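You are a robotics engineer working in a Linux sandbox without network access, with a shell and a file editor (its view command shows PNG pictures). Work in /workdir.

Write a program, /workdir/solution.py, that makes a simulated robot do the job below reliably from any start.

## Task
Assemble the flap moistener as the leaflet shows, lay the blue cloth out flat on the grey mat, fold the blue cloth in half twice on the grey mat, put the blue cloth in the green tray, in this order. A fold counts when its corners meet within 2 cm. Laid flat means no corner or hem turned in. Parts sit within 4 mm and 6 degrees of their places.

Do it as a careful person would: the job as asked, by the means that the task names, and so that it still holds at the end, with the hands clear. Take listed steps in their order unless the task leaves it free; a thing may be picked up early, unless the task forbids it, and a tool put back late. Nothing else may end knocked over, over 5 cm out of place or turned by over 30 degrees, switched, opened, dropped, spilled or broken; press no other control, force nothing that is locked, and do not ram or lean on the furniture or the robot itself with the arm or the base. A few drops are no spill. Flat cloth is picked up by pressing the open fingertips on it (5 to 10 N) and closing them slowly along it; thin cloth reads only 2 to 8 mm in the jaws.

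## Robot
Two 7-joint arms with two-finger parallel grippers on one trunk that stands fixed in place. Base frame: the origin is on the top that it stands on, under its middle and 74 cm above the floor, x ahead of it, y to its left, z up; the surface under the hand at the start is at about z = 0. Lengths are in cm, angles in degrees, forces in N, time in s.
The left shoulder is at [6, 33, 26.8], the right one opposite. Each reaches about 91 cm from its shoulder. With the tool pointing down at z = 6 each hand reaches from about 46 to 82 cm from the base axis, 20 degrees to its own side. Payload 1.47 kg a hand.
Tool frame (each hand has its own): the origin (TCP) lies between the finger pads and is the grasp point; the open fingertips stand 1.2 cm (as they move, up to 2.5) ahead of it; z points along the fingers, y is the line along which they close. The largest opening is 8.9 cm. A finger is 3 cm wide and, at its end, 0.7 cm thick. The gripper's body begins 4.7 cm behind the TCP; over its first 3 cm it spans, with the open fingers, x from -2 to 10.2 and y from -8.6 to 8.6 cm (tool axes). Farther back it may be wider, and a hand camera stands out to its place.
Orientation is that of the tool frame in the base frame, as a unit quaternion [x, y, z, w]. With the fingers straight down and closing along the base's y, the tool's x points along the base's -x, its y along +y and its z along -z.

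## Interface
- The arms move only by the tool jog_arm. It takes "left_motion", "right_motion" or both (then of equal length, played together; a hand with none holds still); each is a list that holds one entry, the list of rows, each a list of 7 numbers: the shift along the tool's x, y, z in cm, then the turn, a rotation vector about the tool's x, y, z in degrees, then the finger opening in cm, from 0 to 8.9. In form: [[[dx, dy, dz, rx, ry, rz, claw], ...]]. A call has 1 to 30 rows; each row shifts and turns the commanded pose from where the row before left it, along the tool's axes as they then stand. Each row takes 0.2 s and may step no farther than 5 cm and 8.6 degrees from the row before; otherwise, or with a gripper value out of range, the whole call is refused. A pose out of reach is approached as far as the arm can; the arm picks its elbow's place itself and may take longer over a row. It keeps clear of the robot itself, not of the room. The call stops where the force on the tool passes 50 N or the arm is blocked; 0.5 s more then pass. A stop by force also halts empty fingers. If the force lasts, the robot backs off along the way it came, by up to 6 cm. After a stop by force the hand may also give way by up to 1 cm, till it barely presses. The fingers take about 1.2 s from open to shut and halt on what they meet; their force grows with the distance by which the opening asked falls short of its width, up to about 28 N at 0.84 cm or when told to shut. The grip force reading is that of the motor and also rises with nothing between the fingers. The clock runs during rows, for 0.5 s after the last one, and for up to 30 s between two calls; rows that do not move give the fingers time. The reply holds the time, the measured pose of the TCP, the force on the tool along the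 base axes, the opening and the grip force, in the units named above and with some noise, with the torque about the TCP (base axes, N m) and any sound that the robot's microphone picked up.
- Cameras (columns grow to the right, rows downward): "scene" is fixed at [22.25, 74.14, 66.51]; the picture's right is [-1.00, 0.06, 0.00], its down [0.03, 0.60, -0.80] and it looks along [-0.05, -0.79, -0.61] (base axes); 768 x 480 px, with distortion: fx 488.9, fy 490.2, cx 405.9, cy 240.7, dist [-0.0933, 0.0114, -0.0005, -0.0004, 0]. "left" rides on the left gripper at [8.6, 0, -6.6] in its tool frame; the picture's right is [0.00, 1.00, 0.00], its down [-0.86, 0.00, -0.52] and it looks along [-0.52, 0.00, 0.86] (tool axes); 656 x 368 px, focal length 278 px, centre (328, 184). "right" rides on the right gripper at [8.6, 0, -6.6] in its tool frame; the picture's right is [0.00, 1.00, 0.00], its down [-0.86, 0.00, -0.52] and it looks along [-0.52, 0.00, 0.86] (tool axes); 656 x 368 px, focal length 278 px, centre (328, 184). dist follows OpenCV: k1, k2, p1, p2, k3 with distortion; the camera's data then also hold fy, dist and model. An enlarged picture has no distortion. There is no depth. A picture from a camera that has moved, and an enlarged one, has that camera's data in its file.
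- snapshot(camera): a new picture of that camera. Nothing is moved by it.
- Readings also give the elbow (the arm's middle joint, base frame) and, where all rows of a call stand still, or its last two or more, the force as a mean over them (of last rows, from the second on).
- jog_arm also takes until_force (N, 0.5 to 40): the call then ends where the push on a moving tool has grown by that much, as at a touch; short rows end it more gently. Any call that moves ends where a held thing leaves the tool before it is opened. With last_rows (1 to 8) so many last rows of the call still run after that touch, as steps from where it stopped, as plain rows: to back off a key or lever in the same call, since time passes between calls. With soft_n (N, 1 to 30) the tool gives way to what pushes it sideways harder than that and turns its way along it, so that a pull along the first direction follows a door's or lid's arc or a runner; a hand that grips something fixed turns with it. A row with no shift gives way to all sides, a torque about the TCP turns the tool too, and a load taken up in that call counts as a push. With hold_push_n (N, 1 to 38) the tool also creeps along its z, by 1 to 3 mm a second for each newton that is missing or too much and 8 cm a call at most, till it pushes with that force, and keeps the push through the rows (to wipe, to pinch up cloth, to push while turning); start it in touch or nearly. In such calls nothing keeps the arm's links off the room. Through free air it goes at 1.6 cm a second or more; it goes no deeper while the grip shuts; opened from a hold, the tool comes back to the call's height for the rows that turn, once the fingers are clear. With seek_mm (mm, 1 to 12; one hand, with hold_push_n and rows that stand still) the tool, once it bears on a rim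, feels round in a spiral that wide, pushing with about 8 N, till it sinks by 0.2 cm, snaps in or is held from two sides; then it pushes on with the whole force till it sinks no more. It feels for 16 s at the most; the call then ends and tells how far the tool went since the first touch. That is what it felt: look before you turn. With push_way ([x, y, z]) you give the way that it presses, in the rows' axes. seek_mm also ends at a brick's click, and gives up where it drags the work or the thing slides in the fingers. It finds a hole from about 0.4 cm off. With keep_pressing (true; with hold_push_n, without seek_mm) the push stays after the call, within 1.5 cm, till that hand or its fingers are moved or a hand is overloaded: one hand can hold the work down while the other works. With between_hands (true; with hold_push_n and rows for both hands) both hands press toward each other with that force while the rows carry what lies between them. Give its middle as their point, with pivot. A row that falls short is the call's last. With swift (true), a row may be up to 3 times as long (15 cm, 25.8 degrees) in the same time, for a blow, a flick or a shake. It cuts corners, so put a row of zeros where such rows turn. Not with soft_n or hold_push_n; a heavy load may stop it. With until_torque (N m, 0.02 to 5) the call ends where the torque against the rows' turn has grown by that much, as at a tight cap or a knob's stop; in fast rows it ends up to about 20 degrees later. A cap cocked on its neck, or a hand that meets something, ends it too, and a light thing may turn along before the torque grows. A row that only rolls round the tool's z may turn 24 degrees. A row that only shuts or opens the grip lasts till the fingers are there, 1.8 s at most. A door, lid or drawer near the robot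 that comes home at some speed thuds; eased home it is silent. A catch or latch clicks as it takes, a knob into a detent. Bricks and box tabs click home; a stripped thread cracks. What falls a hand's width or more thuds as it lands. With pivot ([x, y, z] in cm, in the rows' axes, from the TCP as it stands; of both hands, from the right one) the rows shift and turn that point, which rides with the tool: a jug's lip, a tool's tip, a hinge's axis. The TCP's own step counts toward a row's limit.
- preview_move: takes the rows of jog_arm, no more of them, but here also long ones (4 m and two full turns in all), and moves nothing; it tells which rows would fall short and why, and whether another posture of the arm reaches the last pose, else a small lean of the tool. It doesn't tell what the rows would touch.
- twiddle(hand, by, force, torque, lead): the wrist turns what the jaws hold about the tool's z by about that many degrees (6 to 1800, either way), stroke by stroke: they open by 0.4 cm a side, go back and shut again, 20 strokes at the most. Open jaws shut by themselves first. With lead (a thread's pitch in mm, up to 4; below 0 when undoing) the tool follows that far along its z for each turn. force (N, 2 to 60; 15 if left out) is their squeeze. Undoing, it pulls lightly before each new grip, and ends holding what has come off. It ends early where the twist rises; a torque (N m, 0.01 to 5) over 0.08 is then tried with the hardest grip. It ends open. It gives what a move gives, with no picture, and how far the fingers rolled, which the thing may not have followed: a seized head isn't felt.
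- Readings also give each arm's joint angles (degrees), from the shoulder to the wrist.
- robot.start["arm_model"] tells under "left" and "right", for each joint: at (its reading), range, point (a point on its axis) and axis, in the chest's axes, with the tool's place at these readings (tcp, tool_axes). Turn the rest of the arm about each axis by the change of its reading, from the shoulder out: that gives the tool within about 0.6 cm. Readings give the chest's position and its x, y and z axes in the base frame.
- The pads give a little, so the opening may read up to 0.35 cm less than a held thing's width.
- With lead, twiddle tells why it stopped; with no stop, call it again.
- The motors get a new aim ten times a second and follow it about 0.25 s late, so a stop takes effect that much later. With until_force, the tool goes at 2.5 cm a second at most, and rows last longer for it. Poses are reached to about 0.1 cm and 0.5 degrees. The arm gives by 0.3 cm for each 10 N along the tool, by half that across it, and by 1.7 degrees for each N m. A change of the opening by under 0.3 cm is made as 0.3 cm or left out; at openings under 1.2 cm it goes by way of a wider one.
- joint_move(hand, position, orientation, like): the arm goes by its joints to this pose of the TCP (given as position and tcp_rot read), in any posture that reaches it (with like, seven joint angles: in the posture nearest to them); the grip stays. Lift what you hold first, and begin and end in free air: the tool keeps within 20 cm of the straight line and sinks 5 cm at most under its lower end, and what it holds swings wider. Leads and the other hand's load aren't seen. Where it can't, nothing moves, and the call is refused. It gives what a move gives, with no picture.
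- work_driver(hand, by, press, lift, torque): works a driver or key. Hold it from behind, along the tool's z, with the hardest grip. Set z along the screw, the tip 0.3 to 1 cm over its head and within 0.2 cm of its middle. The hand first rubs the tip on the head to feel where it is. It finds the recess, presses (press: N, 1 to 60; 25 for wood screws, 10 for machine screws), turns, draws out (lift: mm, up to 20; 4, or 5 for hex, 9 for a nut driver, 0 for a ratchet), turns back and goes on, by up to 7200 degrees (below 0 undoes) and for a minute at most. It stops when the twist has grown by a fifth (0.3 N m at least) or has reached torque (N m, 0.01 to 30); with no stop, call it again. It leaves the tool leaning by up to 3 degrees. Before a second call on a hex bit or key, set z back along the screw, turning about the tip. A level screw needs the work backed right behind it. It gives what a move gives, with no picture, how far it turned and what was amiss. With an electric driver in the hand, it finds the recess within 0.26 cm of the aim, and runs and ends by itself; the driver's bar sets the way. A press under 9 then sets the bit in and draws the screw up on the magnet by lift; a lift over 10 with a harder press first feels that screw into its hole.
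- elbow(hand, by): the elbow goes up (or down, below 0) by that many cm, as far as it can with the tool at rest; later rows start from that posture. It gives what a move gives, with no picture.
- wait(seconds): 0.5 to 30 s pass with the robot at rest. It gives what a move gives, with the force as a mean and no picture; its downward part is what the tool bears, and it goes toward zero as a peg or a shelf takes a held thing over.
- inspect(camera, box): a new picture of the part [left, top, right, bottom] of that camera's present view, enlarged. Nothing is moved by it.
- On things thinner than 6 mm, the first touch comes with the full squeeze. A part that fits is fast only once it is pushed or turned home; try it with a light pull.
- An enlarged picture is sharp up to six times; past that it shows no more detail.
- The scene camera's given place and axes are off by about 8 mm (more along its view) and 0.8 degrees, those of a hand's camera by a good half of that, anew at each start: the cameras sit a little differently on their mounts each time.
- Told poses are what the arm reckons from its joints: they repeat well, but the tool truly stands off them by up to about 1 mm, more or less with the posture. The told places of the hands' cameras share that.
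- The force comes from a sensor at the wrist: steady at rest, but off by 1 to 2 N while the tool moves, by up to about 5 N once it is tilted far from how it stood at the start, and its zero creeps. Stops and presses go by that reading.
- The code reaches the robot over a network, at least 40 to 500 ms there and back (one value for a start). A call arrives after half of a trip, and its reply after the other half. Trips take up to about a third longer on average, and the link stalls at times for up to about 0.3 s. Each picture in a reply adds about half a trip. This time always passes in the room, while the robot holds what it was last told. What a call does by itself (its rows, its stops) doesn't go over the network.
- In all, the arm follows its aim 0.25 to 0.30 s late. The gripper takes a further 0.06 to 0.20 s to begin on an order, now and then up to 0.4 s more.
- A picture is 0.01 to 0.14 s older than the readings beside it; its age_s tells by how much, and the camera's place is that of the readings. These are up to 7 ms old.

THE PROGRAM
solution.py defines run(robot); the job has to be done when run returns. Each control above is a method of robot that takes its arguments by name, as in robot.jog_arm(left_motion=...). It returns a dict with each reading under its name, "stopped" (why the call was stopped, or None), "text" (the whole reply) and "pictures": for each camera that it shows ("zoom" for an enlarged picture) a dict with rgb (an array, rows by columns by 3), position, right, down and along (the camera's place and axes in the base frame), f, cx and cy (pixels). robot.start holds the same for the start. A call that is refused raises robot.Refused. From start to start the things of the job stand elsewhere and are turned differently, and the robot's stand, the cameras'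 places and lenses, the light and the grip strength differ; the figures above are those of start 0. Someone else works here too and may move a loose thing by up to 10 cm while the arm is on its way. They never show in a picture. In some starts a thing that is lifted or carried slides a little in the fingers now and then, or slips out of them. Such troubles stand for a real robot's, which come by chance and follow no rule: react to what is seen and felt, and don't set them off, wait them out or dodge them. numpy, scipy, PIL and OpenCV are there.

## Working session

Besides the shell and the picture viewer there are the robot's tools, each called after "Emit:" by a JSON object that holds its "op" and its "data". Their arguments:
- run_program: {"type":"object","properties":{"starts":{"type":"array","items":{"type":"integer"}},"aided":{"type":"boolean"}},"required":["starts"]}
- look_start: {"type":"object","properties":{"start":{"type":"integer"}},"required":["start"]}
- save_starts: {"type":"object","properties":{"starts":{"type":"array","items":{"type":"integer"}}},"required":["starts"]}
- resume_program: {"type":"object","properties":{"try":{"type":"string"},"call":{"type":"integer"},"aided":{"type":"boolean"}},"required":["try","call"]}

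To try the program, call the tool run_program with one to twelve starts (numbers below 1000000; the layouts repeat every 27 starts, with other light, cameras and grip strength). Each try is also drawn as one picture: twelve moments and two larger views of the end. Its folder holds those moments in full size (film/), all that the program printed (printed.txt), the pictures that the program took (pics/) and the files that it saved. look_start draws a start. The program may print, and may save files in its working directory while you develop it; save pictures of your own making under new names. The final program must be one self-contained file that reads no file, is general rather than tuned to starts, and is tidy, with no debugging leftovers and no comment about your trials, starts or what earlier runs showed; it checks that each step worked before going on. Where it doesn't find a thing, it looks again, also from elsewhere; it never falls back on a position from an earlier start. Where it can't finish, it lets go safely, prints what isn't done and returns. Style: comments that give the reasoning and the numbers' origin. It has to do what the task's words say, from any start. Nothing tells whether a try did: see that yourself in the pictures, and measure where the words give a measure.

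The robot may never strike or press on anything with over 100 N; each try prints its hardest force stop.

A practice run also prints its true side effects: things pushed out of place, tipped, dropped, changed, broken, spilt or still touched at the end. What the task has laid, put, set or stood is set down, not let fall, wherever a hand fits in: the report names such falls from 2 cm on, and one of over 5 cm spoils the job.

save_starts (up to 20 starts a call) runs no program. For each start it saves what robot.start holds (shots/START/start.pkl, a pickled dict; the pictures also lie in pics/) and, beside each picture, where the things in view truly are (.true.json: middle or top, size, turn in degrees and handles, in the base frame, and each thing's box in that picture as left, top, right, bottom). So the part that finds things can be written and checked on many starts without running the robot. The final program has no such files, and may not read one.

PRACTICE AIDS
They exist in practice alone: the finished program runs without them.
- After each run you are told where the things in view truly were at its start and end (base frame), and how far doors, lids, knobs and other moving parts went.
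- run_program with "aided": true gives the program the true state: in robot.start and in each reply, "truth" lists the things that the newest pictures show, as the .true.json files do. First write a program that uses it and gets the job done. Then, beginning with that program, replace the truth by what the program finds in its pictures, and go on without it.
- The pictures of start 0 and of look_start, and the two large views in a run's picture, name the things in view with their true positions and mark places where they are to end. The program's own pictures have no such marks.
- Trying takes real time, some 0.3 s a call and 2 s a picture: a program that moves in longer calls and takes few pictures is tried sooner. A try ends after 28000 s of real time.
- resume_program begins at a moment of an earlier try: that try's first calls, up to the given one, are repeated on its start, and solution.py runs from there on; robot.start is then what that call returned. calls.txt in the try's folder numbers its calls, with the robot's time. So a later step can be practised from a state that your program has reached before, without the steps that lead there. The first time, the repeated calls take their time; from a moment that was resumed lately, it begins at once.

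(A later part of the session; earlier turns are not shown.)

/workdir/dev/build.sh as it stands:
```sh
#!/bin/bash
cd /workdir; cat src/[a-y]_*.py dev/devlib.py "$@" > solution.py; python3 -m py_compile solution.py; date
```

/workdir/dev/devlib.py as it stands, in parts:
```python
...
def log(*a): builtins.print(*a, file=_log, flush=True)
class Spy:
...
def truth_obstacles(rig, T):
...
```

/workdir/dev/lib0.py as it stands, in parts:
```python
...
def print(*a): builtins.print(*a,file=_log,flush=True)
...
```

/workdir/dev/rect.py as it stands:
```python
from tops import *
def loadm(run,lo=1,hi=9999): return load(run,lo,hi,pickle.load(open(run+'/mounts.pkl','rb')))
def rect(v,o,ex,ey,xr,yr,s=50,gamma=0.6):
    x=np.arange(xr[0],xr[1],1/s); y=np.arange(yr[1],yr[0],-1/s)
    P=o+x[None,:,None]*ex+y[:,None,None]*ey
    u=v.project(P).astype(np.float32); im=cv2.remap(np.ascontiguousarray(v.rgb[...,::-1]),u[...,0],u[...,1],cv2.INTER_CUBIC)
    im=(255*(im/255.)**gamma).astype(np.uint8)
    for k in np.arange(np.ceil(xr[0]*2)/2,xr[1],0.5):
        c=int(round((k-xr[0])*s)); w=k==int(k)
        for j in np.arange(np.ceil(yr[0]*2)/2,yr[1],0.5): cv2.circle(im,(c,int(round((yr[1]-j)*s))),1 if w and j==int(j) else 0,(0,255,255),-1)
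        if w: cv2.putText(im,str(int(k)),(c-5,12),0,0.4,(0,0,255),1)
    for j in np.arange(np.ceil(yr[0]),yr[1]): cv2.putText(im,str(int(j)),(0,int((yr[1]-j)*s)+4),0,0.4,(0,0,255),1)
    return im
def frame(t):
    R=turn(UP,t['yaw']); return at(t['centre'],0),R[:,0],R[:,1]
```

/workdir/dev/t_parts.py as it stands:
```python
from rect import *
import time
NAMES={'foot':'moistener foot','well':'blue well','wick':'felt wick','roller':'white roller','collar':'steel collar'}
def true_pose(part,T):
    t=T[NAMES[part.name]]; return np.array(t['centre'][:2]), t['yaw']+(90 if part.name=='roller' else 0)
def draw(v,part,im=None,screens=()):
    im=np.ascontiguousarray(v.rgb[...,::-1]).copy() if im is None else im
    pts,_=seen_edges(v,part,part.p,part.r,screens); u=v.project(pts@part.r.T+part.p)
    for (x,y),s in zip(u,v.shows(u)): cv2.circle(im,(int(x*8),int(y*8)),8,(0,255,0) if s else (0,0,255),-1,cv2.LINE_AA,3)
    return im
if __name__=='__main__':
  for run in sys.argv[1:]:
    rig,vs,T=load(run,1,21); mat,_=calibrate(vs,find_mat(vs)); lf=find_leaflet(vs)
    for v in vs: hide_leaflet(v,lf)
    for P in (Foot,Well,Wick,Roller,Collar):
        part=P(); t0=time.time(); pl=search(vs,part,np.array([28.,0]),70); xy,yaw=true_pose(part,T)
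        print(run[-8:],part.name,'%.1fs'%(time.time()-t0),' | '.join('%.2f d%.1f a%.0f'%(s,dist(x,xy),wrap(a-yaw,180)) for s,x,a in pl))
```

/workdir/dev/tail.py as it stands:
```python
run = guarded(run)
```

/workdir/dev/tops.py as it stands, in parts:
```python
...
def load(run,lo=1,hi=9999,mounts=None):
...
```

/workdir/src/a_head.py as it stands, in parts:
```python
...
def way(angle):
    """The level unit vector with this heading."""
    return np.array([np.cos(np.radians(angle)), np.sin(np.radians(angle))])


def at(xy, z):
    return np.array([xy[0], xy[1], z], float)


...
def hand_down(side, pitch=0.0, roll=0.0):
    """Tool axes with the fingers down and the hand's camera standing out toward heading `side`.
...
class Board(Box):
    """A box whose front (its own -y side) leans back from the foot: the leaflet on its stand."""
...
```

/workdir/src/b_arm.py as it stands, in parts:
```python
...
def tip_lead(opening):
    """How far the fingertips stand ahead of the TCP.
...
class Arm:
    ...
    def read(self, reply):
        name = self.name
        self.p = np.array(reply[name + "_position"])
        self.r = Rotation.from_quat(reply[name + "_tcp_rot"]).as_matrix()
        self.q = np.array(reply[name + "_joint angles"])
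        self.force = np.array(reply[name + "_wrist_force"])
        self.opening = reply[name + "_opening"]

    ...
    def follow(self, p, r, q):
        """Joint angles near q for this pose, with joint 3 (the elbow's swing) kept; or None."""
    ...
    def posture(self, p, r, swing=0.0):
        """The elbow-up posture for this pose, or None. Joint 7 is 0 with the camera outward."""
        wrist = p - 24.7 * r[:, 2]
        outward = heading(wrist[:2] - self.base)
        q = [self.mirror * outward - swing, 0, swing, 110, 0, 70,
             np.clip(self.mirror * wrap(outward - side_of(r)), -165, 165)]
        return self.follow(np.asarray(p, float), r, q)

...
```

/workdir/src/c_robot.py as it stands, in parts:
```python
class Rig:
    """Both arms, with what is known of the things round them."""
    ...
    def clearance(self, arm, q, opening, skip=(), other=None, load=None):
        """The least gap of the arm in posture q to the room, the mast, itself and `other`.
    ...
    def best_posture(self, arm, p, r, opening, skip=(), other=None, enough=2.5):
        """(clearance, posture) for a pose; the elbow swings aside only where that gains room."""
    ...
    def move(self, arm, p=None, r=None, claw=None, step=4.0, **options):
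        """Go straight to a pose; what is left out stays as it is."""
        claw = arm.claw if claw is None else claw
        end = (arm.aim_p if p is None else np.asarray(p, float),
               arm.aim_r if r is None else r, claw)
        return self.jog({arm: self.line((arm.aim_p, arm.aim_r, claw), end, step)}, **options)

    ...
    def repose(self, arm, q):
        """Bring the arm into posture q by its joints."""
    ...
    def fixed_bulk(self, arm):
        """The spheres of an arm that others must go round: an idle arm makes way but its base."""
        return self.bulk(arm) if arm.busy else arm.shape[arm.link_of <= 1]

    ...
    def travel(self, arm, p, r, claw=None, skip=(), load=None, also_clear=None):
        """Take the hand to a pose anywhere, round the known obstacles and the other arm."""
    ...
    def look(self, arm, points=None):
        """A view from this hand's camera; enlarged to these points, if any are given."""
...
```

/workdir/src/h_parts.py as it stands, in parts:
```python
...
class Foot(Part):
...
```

View /workdir/view/a.png

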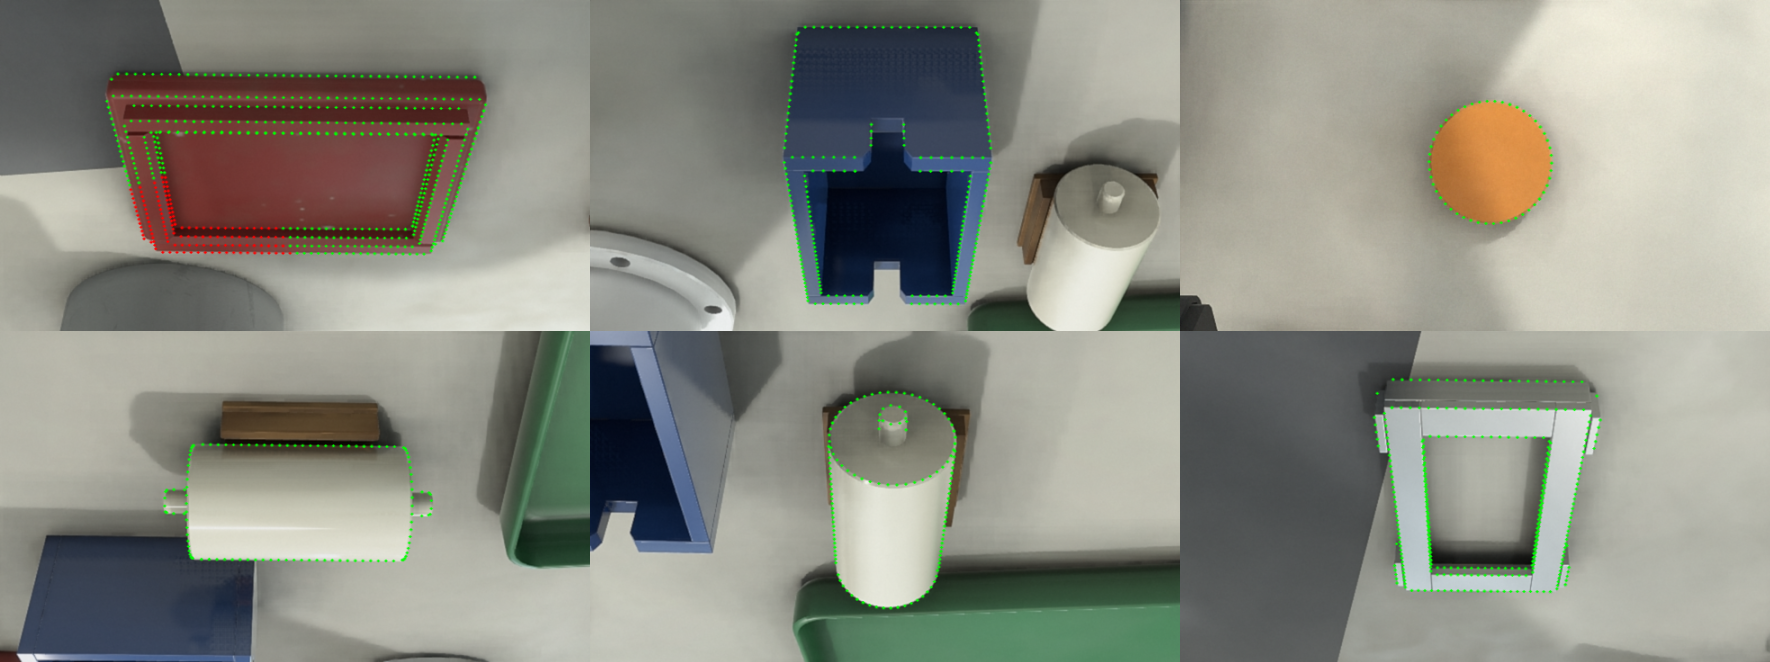

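```bash
cd /workdir/dev; cat > t_feas.py <<'EOF'
from t_parts import *
import json,glob
exec(open('devlib.py').read().split('def truth_obstacles')[1].join(['def truth_obstacles','']).split('def cam_pose')[0])
def start_rig(s):
    rb=type('R',(),{})(); rb.start=pickle.load(open(f'../shots/{s}/start.pkl','rb')); rig=Rig(rb); T={}
    for f in glob.glob(f'../shots/{s}/pics/*.true.json'):
        for t in json.load(open(f))['things']: T.setdefault(t['name'],{}).update(t)
    truth_obstacles(rig,T); rig.obstacles.pop('roller chock',None)
    if 'moistener leaflet' in T:
        t=T['moistener leaflet']; rig.obstacles['moistener leaflet']=Board(t['centre'],t['yaw'],42,19.3,26.5)
    return rig,T
if __name__=='__main__':
  for s in range(27):
    rig,T=start_rig(s); out=[]
    if 'moistener foot' not in T: print(s,'no foot'); continue
    fxy,fyaw=true_pose(Foot(),T)
    for P,w,tz,seat in ((Well,5.6,2,1),(Wick,4,.85,1.45),(Roller,3.8,2.0,4.3),(Collar,5.7,.45,5.4)):
        part=P()
        if NAMES[part.name] not in T: out.append(part.name+' ?'); continue
        xy,yaw=true_pose(part,T); res=[]
        for arm in rig.arms.values():
            other=rig.fixed_bulk(rig.other(arm))
            def room(xy,z,sides,skip):
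                return max(min(rig.best_posture(arm,at(xy,z+tip_lead(w)+h),hand_down(sd),w+1.6,skip,other)[0] for h in (0,6)) for sd in sides)
            a=room(xy,tz,np.arange(0,360,30) if part.round else (yaw,yaw+180),(NAMES[part.name],))
            b=room(fxy,tz+seat,(fyaw+90,fyaw-90) if part.round else (fyaw,fyaw+180),list(NAMES.values()))
            res.append((min(a,b),arm.name[0],a,b))
        m=max(res); out.append('%s %s%.1f'%(part.name,m[1],m[0])+('' if m[0]>1 else ' '+str([(r[1],round(r[2],1),round(r[3],1)) for r in res])))
    print(s,fxy,fyaw,' | '.join(out))
EOF
python3 t_feas.py
```

```text
0 [  4.8 -13. ] -59.0 well l-0.5 [('l', -0.5, 1.8), ('r', -99.0, -99.0)] | wick r-99.0 [('l', -99.0, 0.9), ('r', 5.9, -99.0)] | roller l2.3 | collar l2.4
1 [19.8 -6.2] -89.0 well l4.9 | wick l6.0 | roller l5.0 | collar l1.1
2 [27.2 -5.6] -102.0 well r3.1 | wick l4.7 | roller l6.0 | collar l4.9
3 [ 19.2 -39.1] 60.0 well r-99.0 [('l', -99.0, -99.0), ('r', 7.3, -99.0)] | wick r-99.0 [('l', -99.0, -99.0), ('r', 6.0, -99.0)] | roller r-99.0 [('l', -99.0, -99.0), ('r', 6.4, -99.0)] | collar r-99.0 [('l', 5.3, -99.0), ('r', 5.3, -99.0)]
4 [20.  -5.3] -138.0 well l0.3 [('l', 0.3, 5.9), ('r', -99.0, 5.9)] | wick r3.6 | roller l3.6 | collar l3.9
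5 [26.2 -7.3] -179.0 well l1.5 | wick r5.3 | roller l5.4 | collar l3.3
6 [46.1 12.2] 31.0 well l6.4 | wick l6.0 | roller l5.9 | collar r3.6
7 [15.9 -9.1] 7.0 well l1.4 | wick l2.6 | roller r1.3 | collar l4.8
8 [ 26.1 -35. ] 104.0 well r-99.0 [('l', -99.0, 6.3), ('r', 0.8, -99.0)] | wick l3.7 | roller r-99.0 [('l', -99.0, 7.0), ('r', 2.8, -99.0)] | collar r-99.0 [('l', -99.0, 6.4), ('r', 2.1, -99.0)]
9 [  1.  -16.6] 169.0 well l1.3 | wick l1.9 | roller l1.9 | collar l2.6
10 [25.  -9.8] -98.0 well ? | wick r2.4 | roller l7.1 | collar r3.3
11 [ 23.6 -11.7] -170.0 well l2.0 | wick l1.7 | roller l4.9 | collar l4.8
12 [ 25.5 -39.3] -74.0 well r-99.0 [('l', -99.0, -99.0), ('r', 7.3, -99.0)] | wick r-99.0 [('l', 6.0, -99.0), ('r', 6.0, -99.0)] | roller r-99.0 [('l', -99.0, -99.0), ('r', 5.9, -99.0)] | collar r-99.0 [('l', 3.6, -99.0), ('r', 3.6, -99.0)]
13 [11.2 -6.9] -97.0 well l0.1 [('l', 1.4, 0.1), ('r', -99.0, 0.1)] | wick l0.4 [('l', 1.4, 0.4), ('r', -99.0, 0.4)] | roller r1.0 [('l', 1.6, 1.0), ('r', 1.6, 1.0)] | collar r0.6 [('l', 5.7, 0.5), ('r', 5.7, 0.6)]
14 [ 21.6 -11.6] 76.0 well l3.2 | wick l5.6 | roller r6.1 | collar r3.1
15 [16.9 -5.3] -115.0 well l-0.1 [('l', -0.1, 1.6), ('r', -99.0, 1.6)] | wick r3.0 | roller l2.8 | collar r2.1
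16 [ 16.3 -11. ] -131.0 well l2.1 | wick l0.7 [('l', 0.7, 5.4), ('r', -99.0, 5.4)] | roller l2.9 | collar r4.4
17 [ 10.7 -11.5] -59.0 well l1.5 | wick r-99.0 [('l', -99.0, 1.4), ('r', 4.0, -99.0)] | roller l4.2 | collar r1.4
18 [ 23.7 -43.7] -13.0 well r-99.0 [('l', -99.0, -99.0), ('r', 2.5, -99.0)] | wick r-99.0 [('l', 3.4, -99.0), ('r', 3.4, -99.0)] | roller r-99.0 [('l', -99.0, -99.0), ('r', 4.7, -99.0)] | collar r-99.0 [('l', 5.3, -99.0), ('r', 5.3, -99.0)]
19 [ 26.6 -10.8] -168.0 well l0.8 [('l', 0.8, 8.3), ('r', -99.0, 8.3)] | wick r3.5 | roller l2.1 | collar l5.7
20 [16.2 -2.3] 66.0 well l0.5 [('l', 6.4, 0.5), ('r', -99.0, 0.5)] | wick l1.8 | roller l1.7 | collar l1.1
21 [11.3 -8. ] -108.0 well l0.0 [('l', 4.6, 0.0), ('r', -99.0, 0.0)] | wick r0.7 [('l', 5.1, 0.7), ('r', 5.1, 0.7)] | roller r1.1 | collar r0.6 [('l', 4.7, 0.6), ('r', 4.6, 0.6)]
22 [ 24.  -39.8] 152.0 well r-99.0 [('l', -99.0, -99.0), ('r', 7.3, -99.0)] | wick r-99.0 [('l', 3.8, -99.0), ('r', 3.8, -99.0)] | roller r-99.0 [('l', -99.0, -99.0), ('r', 5.8, -99.0)] | collar r-99.0 [('l', 2.7, -99.0), ('r', 2.7, -99.0)]
23 [ 16.4 -10.3] -79.0 well l1.6 | wick l2.8 | roller r4.7 | collar l5.7
24 [ 26.4 -11.4] -88.0 well l3.7 | wick l5.8 | roller l4.6 | collar r1.9
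25 [ 23.8 -44.1] 54.0 well r-99.0 [('l', -99.0, -99.0), ('r', 5.4, -99.0)] | wick r-99.0 [('l', -99.0, -99.0), ('r', 3.9, -99.0)] | roller r-99.0 [('l', -99.0, -99.0), ('r', 3.4, -99.0)] | collar r-99.0 [('l', 5.7, -99.0), ('r', 5.7, -99.0)]
26 [18.6 -9.3] -127.0 well l3.0 | wick l3.4 | roller r4.0 | collar l2.1
```

```bash
cd /workdir/dev; cat > t_ik.py <<'EOF'
from t_feas import *
rig,T=start_rig(3); rig.obstacles={}; R=rig.arms['right']; print(R.limits.tolist())
rng=np.random.default_rng(0)
for rad in (12,14,17,20,24,30):
  for z in (3,12):
    out=[]
    for side in (0,90,180):
        p=at(R.base+rad*way(0),z); r=hand_down(side); sols={}
        for k in range(60):
            q=rng.uniform(np.maximum(R.limits[:,0],-180),np.minimum(R.limits[:,1],180)); q[2]=rng.choice([0,30,60,-30,-60]); q[0]=rng.uniform(-60,60); q[1]=rng.uniform(-40,40); q[3]=rng.uniform(90,170)
            q=R.follow(p,r,q)
            if q is not None: sols[tuple(np.round(q/3).astype(int)*3)]=rig.clearance(R,q,7)
        b=sorted(sols.items(),key=lambda x:-x[1])[:1]
        out.append('%d:%s'%(side,[([int(v) for v in k],round(c,1)) for k,c in b]))
    print(rad,z,*out)
EOF
python3 t_ik.py
```

```text
[[-175.0, 175.0], [-116.0, 118.0], [-175.0, 175.0], [-3.0, 181.0], [-175.0, 175.0], [-95.0, 178.0], [-175.0, 175.0]]
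12 3 0:[([87, -39, -60, 177, 123, -39, -96], -1.3)] 90:[([39, -15, -30, 171, 162, -24, 117], -2.0)] 180:[([39, -15, -30, 171, 162, -24, 27], -4.7)]
12 12 0:[([51, -39, -30, 168, 156, -51, -138], -1.0)] 90:[([51, -39, -30, 168, 156, -51, 132], -1.8)] 180:[([51, -39, -30, 168, 156, -51, 42], -4.5)]
14 3 0:[([81, -24, -60, 171, 135, -30, -117], 0.7)] 90:[([-36, -9, 30, 165, -168, -21, 72], -0.1)] 180:[([-36, -9, 30, 165, -168, -21, -15], -2.8)]
14 12 0:[([45, -33, -30, 162, 159, -48, -147], 1.0)] 90:[([-45, -33, 30, 162, -159, -48, 57], 0.0)] 180:[([45, -33, -30, 162, 159, -48, 33], -2.5)]
17 3 0:[([66, -6, -60, 159, 168, -24, -165], 3.6)] 90:[([63, -6, -60, 159, 171, -24, 105], 2.8)] 180:[([66, -6, -60, 159, 168, -24, 15], 0.1)]
17 12 0:[([39, -24, -30, 156, 165, -45, -156], 4.0)] 90:[([-39, -24, 30, 156, -165, -45, 66], 2.9)] 180:[([99, -75, -60, 165, 123, -84, 87], 0.5)]
20 3 0:[([-57, 6, 60, 153, 171, -24, -168], 6.1)] 90:[([-57, 6, 60, 153, 171, -24, 102], 5.8)] 180:[([-57, 6, 60, 153, 171, -24, 12], 3.1)]
20 12 0:[([36, -15, -30, 150, 168, -45, -165], 7.0)] 90:[([84, -39, -60, 156, 138, -57, 147], 5.9)] 180:[([-24, -60, 30, 174, 30, 63, 159], 3.4)]
24 3 0:[([45, -27, -60, 171, -48, 33, 33], 6.1)] 90:[([-51, 15, 60, 147, 153, -27, 120], 6.1)] 180:[([51, 15, -60, 147, -153, -27, -33], 6.1)]
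24 12 0:[([60, -72, -60, 165, -57, 81, 45], 10.9)] 90:[([60, -72, -60, 165, -57, 81, -45], 9.8)] 180:[([-27, -45, 30, 168, 27, 54, 159], 7.3)]
30 3 0:[([-27, -6, 30, 165, 9, 21, -6], 6.1)] 90:[([-24, 18, 30, 132, 162, -30, 111], 6.1)] 180:[([-48, 27, 60, 135, 138, -36, 45], 6.1)]
30 12 0:[([0, -24, 0, 159, 0, 45, 0], 15.1)] 90:[([0, -24, 0, 159, 0, 45, -90], 15.1)] 180:[([54, 9, -60, 129, -168, -45, -12], 13.2)]
```

```bash
cd /workdir; cat > dev/exp10.py <<'EOF'
def run(robot):
    robot = Spy(robot); rig = Rig(robot); L, R = rig.arms['left'], rig.arms['right']
    T = robot.T; truth_obstacles(rig, T)
    def go(arm, p, r, tag):
        try: why = rig.move(arm, p, r)
        except Trouble as e: why = e
        log(tag, 'aim', p, 'got', arm.p, 'tilt %.1f' % np.degrees(np.arccos(-arm.r[2, 2])), arm.q.round(), why, 'room %.1f' % rig.clearance(arm, arm.q, arm.opening))
    az = -80; d = way(az); r = hand_down(az)
    rig.move(R, at(R.p, 36)); rig.repose(R, R.posture(at(R.base + 35 * d, 25), r)); rig.move(R, claw=5)
    for rad, z in ((30, 12), (24, 12), (21, 12), (21, 5), (19, 5), (19, 12), (16, 12), (30, 14)): go(R, at(R.base + rad * d, z), r, 'normal %d' % rad)
    r = hand_down(az + 60)
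    q = R.follow(at(R.base + 24 * d, 20), r, [az + 60, -10, -60, 150, 150, -50, 120]); log('flip', q)
    go(R, at(R.base + 30 * d, 25), r, 'pre'); rig.repose(R, q); log('reposed', R.q)
    for rad, z in ((20, 12), (17, 12), (17, 5), (17, 12), (14.5, 12), (14.5, 5), (14.5, 12), (24, 12), (35, 12), (45, 12), (45, 5), (35, 12), (17, 12), (17, 5), (30, 25)): go(R, at(R.base + rad * d, z), r, 'flipped %d' % rad)
    rig.repose(R, R.posture(at(R.base + 35 * d, 30), hand_down(az)))
    f = T['moistener foot']; c = np.array(f['centre'][:2]); rig.obstacles.pop('moistener foot')
    side = max((f['yaw'], f['yaw'] + 180), key=lambda s: rig.best_posture(L, at(c, 2), hand_down(s), 8.9)[0])
    rig.move(L, at(L.p, 36)); rig.travel(L, at(c, 9), hand_down(side), 8.9); rig.move(L, at(c, 1.8), until_force=5); rig.move(L, claw=0)
    log('foot', L.opening); rig.move(L, at(c, 4.5)); log(robot.wait(seconds=1)['left_wrist_force'])
    rig.move(L, at(c + (14, 7), 4.5), hand_down(side + 40)); rig.move(L, at(c + (14, 7), 1.7), until_force=4); rig.move(L, claw=8.9); rig.move(L, at(L.p, 14)); rig.look(L)
EOF
dev/build.sh dev/exp10.py dev/tail.py; python3 -c "
import json
for t in json.load(open('shots/1/pics/000_scene.true.json'))['things']: print(t['name'],t.get('centre'))"
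```

```text
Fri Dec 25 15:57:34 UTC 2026
moistener foot [19.8, -6.2, 0.8]
blue well [42.1, -23.9, 2.6]
felt wick [42.5, -6.4, 0.9]
white roller [27.7, -20.9, 2.2]
steel collar [14.1, -21.6, 0.6]
blue cloth [25.2, 21.4, 2.3]
grey mat None
green tray None
roller chock [27.9, -20.9, 0.6]
moistener leaflet [62.1, -18.4, 13.3]
green tray [26.7, -42.4, 1.1]
```

Emit:
{"op": "run_program", "data": {"starts": [1], "aided": true}}

```text
start 1: the program ran to its end; ended at 17 s after 12 calls; force stops 0; side effects: none; picture: runs/016_start1/film.png
truly, at the start (base frame, cm): moistener foot middle [19.8, -6.2, 0.8], turned -89.0 degrees; blue well middle [42.1, -23.9, 2.6], turned -5.0 degrees; felt wick middle [42.5, -6.4, 0.9], turned 162.0 degrees; white roller middle [27.7, -20.9, 2.2], turned -4.0 degrees; steel collar middle [14.1, -21.6, 0.6], turned -102.0 degrees; blue cloth middle [25.2, 21.4, 2.3], its own corners [[20.6, 22.4, 0.1], [25.5, 10.9, 0.2], [22.1, 20.7, 4.4], [19.8, 28.8, 0.1]], 22% lying open; grey mat top [28.3, 19.0, 0.0], turned -90.0 degrees; green tray top [26.7, -42.4, 0.4], turned -93.0 degrees; roller chock middle [27.9, -20.9, 0.6], turned -94.0 degrees; moistener leaflet middle [62.1, -18.4, 13.3], turned -82.0 degrees; green tray middle [26.7, -42.4, 1.1], turned -93.0 degrees
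truly, at the end (base frame, cm): moistener foot middle [19.8, -6.2, 0.8], turned -89.0 degrees; blue well middle [42.1, -23.9, 2.6], turned -5.0 degrees; felt wick middle [42.5, -6.4, 0.9], turned 162.0 degrees; white roller middle [27.7, -20.9, 2.2], turned -4.0 degrees; steel collar middle [14.1, -21.6, 0.6], turned -102.0 degrees; blue cloth middle [25.2, 21.4, 2.3], its own corners [[20.6, 22.4, 0.1], [25.5, 10.9, 0.2], [22.1, 20.7, 4.4], [19.8, 28.8, 0.1]], 22% lying open; grey mat top [28.3, 19.0, 0.0], turned -90.0 degrees; green tray top [26.7, -42.4, 0.4], turned -93.0 degrees; green tray middle [26.7, -42.4, 1.1], turned -93.0 degrees
EXC TypeError("'NoneType' object is not iterable")
```

```bash
cd /workdir; cut -c1-260 runs/016_start1/log.txt
```

```text
normal 30 aim [ 11.2  -62.55  12.  ] got [ 11.23 -62.55  11.96] tilt 0.3 [-76. -24.  -4. 159.  -2.  44.   2.] None room 11.3
normal 24 aim [ 10.16 -56.65  12.  ] got [ 10.11 -56.66  11.95] tilt 0.2 [-78. -40.  -2. 170.  -2.  50.   1.] None room 8.3
normal 21 aim [  9.64 -53.69  12.  ] got [  9.61 -53.69  11.94] tilt 0.2 [-78. -50.  -2. 175.  -2.  56.   2.] None room 7.5
normal 21 aim [  9.64 -53.69   5.  ] got [  9.63 -53.72   5.04] tilt 0.3 [-78. -33.  -3. 180.  -3.  33.   2.] None room 2.7
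normal 19 aim [  9.29 -51.72   5.  ] got [  9.32 -51.68   4.96] tilt 0.2 [-50. -51. -52. 181. -52.  51.  31.] None room 2.8
normal 19 aim [  9.29 -51.72  12.  ] got [  9.29 -51.76  11.93] tilt 0.1 [-48. -68. -38. 176. -37.  71.  29.] None room 6.0
normal 16 aim [  8.77 -48.77  12.  ] got [  8.76 -48.79  11.94] tilt 0.1 [-53. -81. -34. 180. -34.  80.  27.] None room 3.0
normal 30 aim [ 11.2  -62.55  14.  ] got [ 11.19 -62.59  14.04] tilt 0.3 [-30. -40. -50. 156. -35.  58.  28.] None room 12.7
flip None
pre aim [ 11.2  -62.55  25.  ] got [ 11.19 -62.52  24.96] tilt 0.2 [-18. -55. -45. 142. -36.  84. -24.] None room 16.7
Traceback (most recent call last):
  File "solution.py", line 1362, in run
    try: f(robot)
         ~^^^^^^^
  File "solution.py", line 1378, in run
    go(R, at(R.base + 30 * d, 25), r, 'pre'); rig.repose(R, q); log('reposed', R.q)
                                              ~~~~~~~~~~^^^^^^
  File "solution.py", line 417, in repose
    p, r = arm.chain(q)[:2]
           ~~~~~~~~~^^^
  File "solution.py", line 246, in chain
    for point, axis, angle in zip(self.points, self.axes, q):
                              ~~~^^^^^^^^^^^^^^^^^^^^^^^^^^^
TypeError: 'NoneType' object is not iterable
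```

```bash
cd /workdir; python3 - <<'EOF'
s=open('dev/exp10.py').read()
a=s.index("    for rad, z in ((30, 12), (24"); b=s.index("    rig.repose(R, R.posture(at(R.base + 35 * d, 30)")
s=s[:a]+"""    for rad, z in ((24, 12), (19, 12), (19, 3.2), (17, 5), (17, 3.2), (15.5, 5), (14.5, 5), (14.5, 3.2), (14.5, 12), (14.5, 4), (14.5, 12), (30, 14), (40, 12), (17, 12), (17, 4), (30, 25)): go(R, at(R.base + rad * d, z), r, 'normal %d' % rad)
"""+s[b:]
s=s.replace("'room %.1f' % rig.clearance(arm, arm.q, arm.opening)","'room %.1f' % rig.clearance(arm, arm.q, arm.opening, list(T))")
open('dev/exp10.py','w').write(s)
EOF
dev/build.sh dev/exp10.py dev/tail.py
```

```text
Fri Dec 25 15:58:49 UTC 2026
```

Emit:
{"op": "run_program", "data": {"starts": [1], "aided": true}}

```text
start 1: the program ran to its end; ended at 50 s after 31 calls; force stops 0; side effects: none; picture: runs/017_start1/film.png
truly, at the start (base frame, cm): moistener foot middle [19.8, -6.2, 0.8], turned -89.0 degrees; blue well middle [42.1, -23.9, 2.6], turned -5.0 degrees; felt wick middle [42.5, -6.4, 0.9], turned 162.0 degrees; white roller middle [27.7, -20.9, 2.2], turned -4.0 degrees; steel collar middle [14.1, -21.6, 0.6], turned -102.0 degrees; blue cloth middle [25.2, 21.4, 2.3], its own corners [[20.6, 22.4, 0.1], [25.5, 10.9, 0.2], [22.1, 20.7, 4.4], [19.8, 28.8, 0.1]], 22% lying open; grey mat top [28.3, 19.0, 0.0], turned -90.0 degrees; green tray top [26.7, -42.4, 0.4], turned -93.0 degrees; roller chock middle [27.9, -20.9, 0.6], turned -94.0 degrees; moistener leaflet middle [62.1, -18.4, 13.3], turned -82.0 degrees; green tray middle [26.7, -42.4, 1.1], turned -93.0 degrees
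truly, at the end (base frame, cm): moistener foot middle [24.5, -3.9, 0.8], turned -76.0 degrees; blue well middle [42.1, -23.9, 2.6], turned -5.0 degrees; felt wick middle [42.5, -6.4, 0.9], turned 162.0 degrees; white roller middle [27.7, -20.9, 2.2], turned -4.0 degrees; steel collar middle [14.1, -21.6, 0.6], turned -102.0 degrees; blue cloth middle [25.2, 21.4, 2.3], its own corners [[20.6, 22.4, 0.1], [25.5, 10.9, 0.2], [22.1, 20.7, 4.4], [19.8, 28.8, 0.1]], 22% lying open; grey mat top [28.3, 19.0, 0.0], turned -90.0 degrees; green tray top [26.7, -42.4, 0.4], turned -93.0 degrees; roller chock middle [27.9, -20.9, 0.6], turned -94.0 degrees; moistener leaflet middle [62.1, -18.4, 13.3], turned -82.0 degrees; green tray middle [26.7, -42.4, 1.1], turned -93.0 degrees
```

```bash
cd /workdir; cut -c1-260 runs/017_start1/log.txt
```

```text
normal 24 aim [ 10.16 -56.65  12.  ] got [ 10.19 -56.66  11.99] tilt 0.1 [-78. -40.  -2. 170.  -2.  50.   1.] None room 10.1
normal 19 aim [  9.29 -51.72  12.  ] got [  9.27 -51.74  11.95] tilt 0.1 [-78. -59.  -2. 178.  -2.  61.   2.] None room 4.7
normal 19 aim [  9.29 -51.72   3.2 ] got [  9.27 -51.78   3.21] tilt 0.4 [-36. -60. -73. 179. -72.  61.  43.] None room 3.6
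normal 17 aim [  8.94 -49.75   5.  ] got [  8.96 -49.79   5.01] tilt 0.2 [ -35. -109.  -84.  181.  -83.  108.   46.] None room 2.4
normal 17 aim [  8.94 -49.75   3.2 ] got [  8.93 -49.97   4.15] tilt 0.2 [ -35. -116.  -91.  181.  -90.  116.   46.] an arm cannot reach its aim room 2.4
normal 15 aim [  8.68 -48.27   5.  ] got [  8.93 -49.96   4.15] tilt 0.2 [ -35. -116.  -91.  181.  -90.  116.   46.] an arm cannot reach its aim room 2.3
normal 14 aim [  8.51 -47.29   5.  ] got [  8.93 -49.96   4.15] tilt 0.2 [ -35. -116.  -91.  181.  -90.  116.   46.] an arm cannot reach its aim room 2.3
normal 14 aim [  8.51 -47.29   3.2 ] got [  8.86 -49.74   4.03] tilt 0.7 [ -35. -115.  -91.  181.  -90.  116.   46.] an arm cannot reach its aim room 2.3
normal 14 aim [  8.51 -47.29  12.  ] got [  8.49 -47.25  12.05] tilt 0.3 [ -30. -109.  -51.  178.  -52.  110.   49.] None room 1.4
normal 14 aim [  8.51 -47.29   4.  ] got [  8.53 -47.44   9.08] tilt 0.5 [ -32. -116.  -65.  181.  -64.  115.   49.] an arm cannot reach its aim room 1.6
normal 14 aim [  8.51 -47.29  12.  ] got [  8.49 -47.22  12.01] tilt 0.6 [ -28. -110.  -51.  178.  -52.  111.   50.] None room 1.4
normal 30 aim [ 11.2  -62.55  14.  ] got [ 11.19 -62.49  14.04] tilt 0.3 [  0. -82. -66. 151. -65.  95.  54.] None room 16.7
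normal 40 aim [ 12.94 -72.4   12.  ] got [ 12.92 -72.39  12.03] tilt 0.2 [ 16. -78. -77. 134. -73.  91.  51.] None room 14.6
normal 17 aim [  8.94 -49.75  12.  ] got [  8.92 -49.76  12.  ] tilt 0.5 [ -27. -100.  -54.  175.  -56.  102.   49.] None room 3.9
normal 17 aim [  8.94 -49.75   4.  ] got [  8.98 -49.94   4.07] tilt 0.3 [ -35. -114.  -90.  181.  -90.  114.   46.] None room 2.4
normal 30 aim [ 11.2  -62.55  25.  ] got [ 11.24 -62.52  25.06] tilt 0.2 [  8. -81. -50. 138. -52. 108.  56.] None room 18.2
foot 8.01
[0.2, 0.0, -6.2]
```

```bash
cd /workdir; tail -11 runs/017_start1/spy.txt | cut -c1-330
```

```text
21 28 30.9 jog_arm {} L1 p[36.99, 12.84, 35.99] f[-0.1, 0.0, -0.2] o8.88 q[61, -22, -22, 115, -8, 85, -138]
22 31 34.3 jog_arm {} L13 p[19.75, -6.12, 8.94] f[-0.1, 0.2, -0.1] o8.88 q[65, 2, 4, 139, 0, 38, -18]
23 34 37.8 jog_arm {'until_force': 5} L2 p[19.78, -6.19, 1.73] f[0.0, 0.3, 0.1] o8.88 q[65, 14, 4, 140, -2, 25, -16]
24 36 39.8 jog_arm {} L1 p[19.73, -6.15, 1.78] f[-0.4, 2.1, 0.1] o8.01 q[65, 13, 4, 140, -2, 25, -16]
25 38 40.9 jog_arm {} L1 p[19.79, -6.13, 4.46] f[0.1, 0.0, -6.1] o8.01 q[64, 9, 5, 140, -1, 30, -17]
26 39 42.5 wait {'seconds': 1}
27 41 44.2 jog_arm {} L5 p[33.62, 0.79, 4.5] f[0.0, 0.3, -0.7] o3.27 q[59, 10, -9, 138, 3, 30, -2] stopped in row 5 (left hand): the held thing left the tool; the commanded pose is now the measured one
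28 43 46.0 jog_arm {'until_force': 4} L1 p[33.69, 0.86, 2.46] f[-0.1, 0.8, 1.1] o0.0 q[58, 14, -8, 138, 4, 27, -3] stopped in row 1 (left hand): the force on the tool changed by as much as was asked; the commanded pose now lies on the row's line, as far along as the tool got
29 44 48.1 jog_arm {} L1 p[33.79, 0.81, 2.42] f[0.0, 0.0, 0.0] o8.88 q[58, 14, -8, 138, 4, 27, -3]
30 45 49.3 jog_arm {} L3 p[33.79, 0.77, 13.96] f[0.1, -0.1, -0.3] o8.88 q[58, -1, -9, 134, 0, 47, 0]
31 46  snapshot {'camera': 'left'}
```

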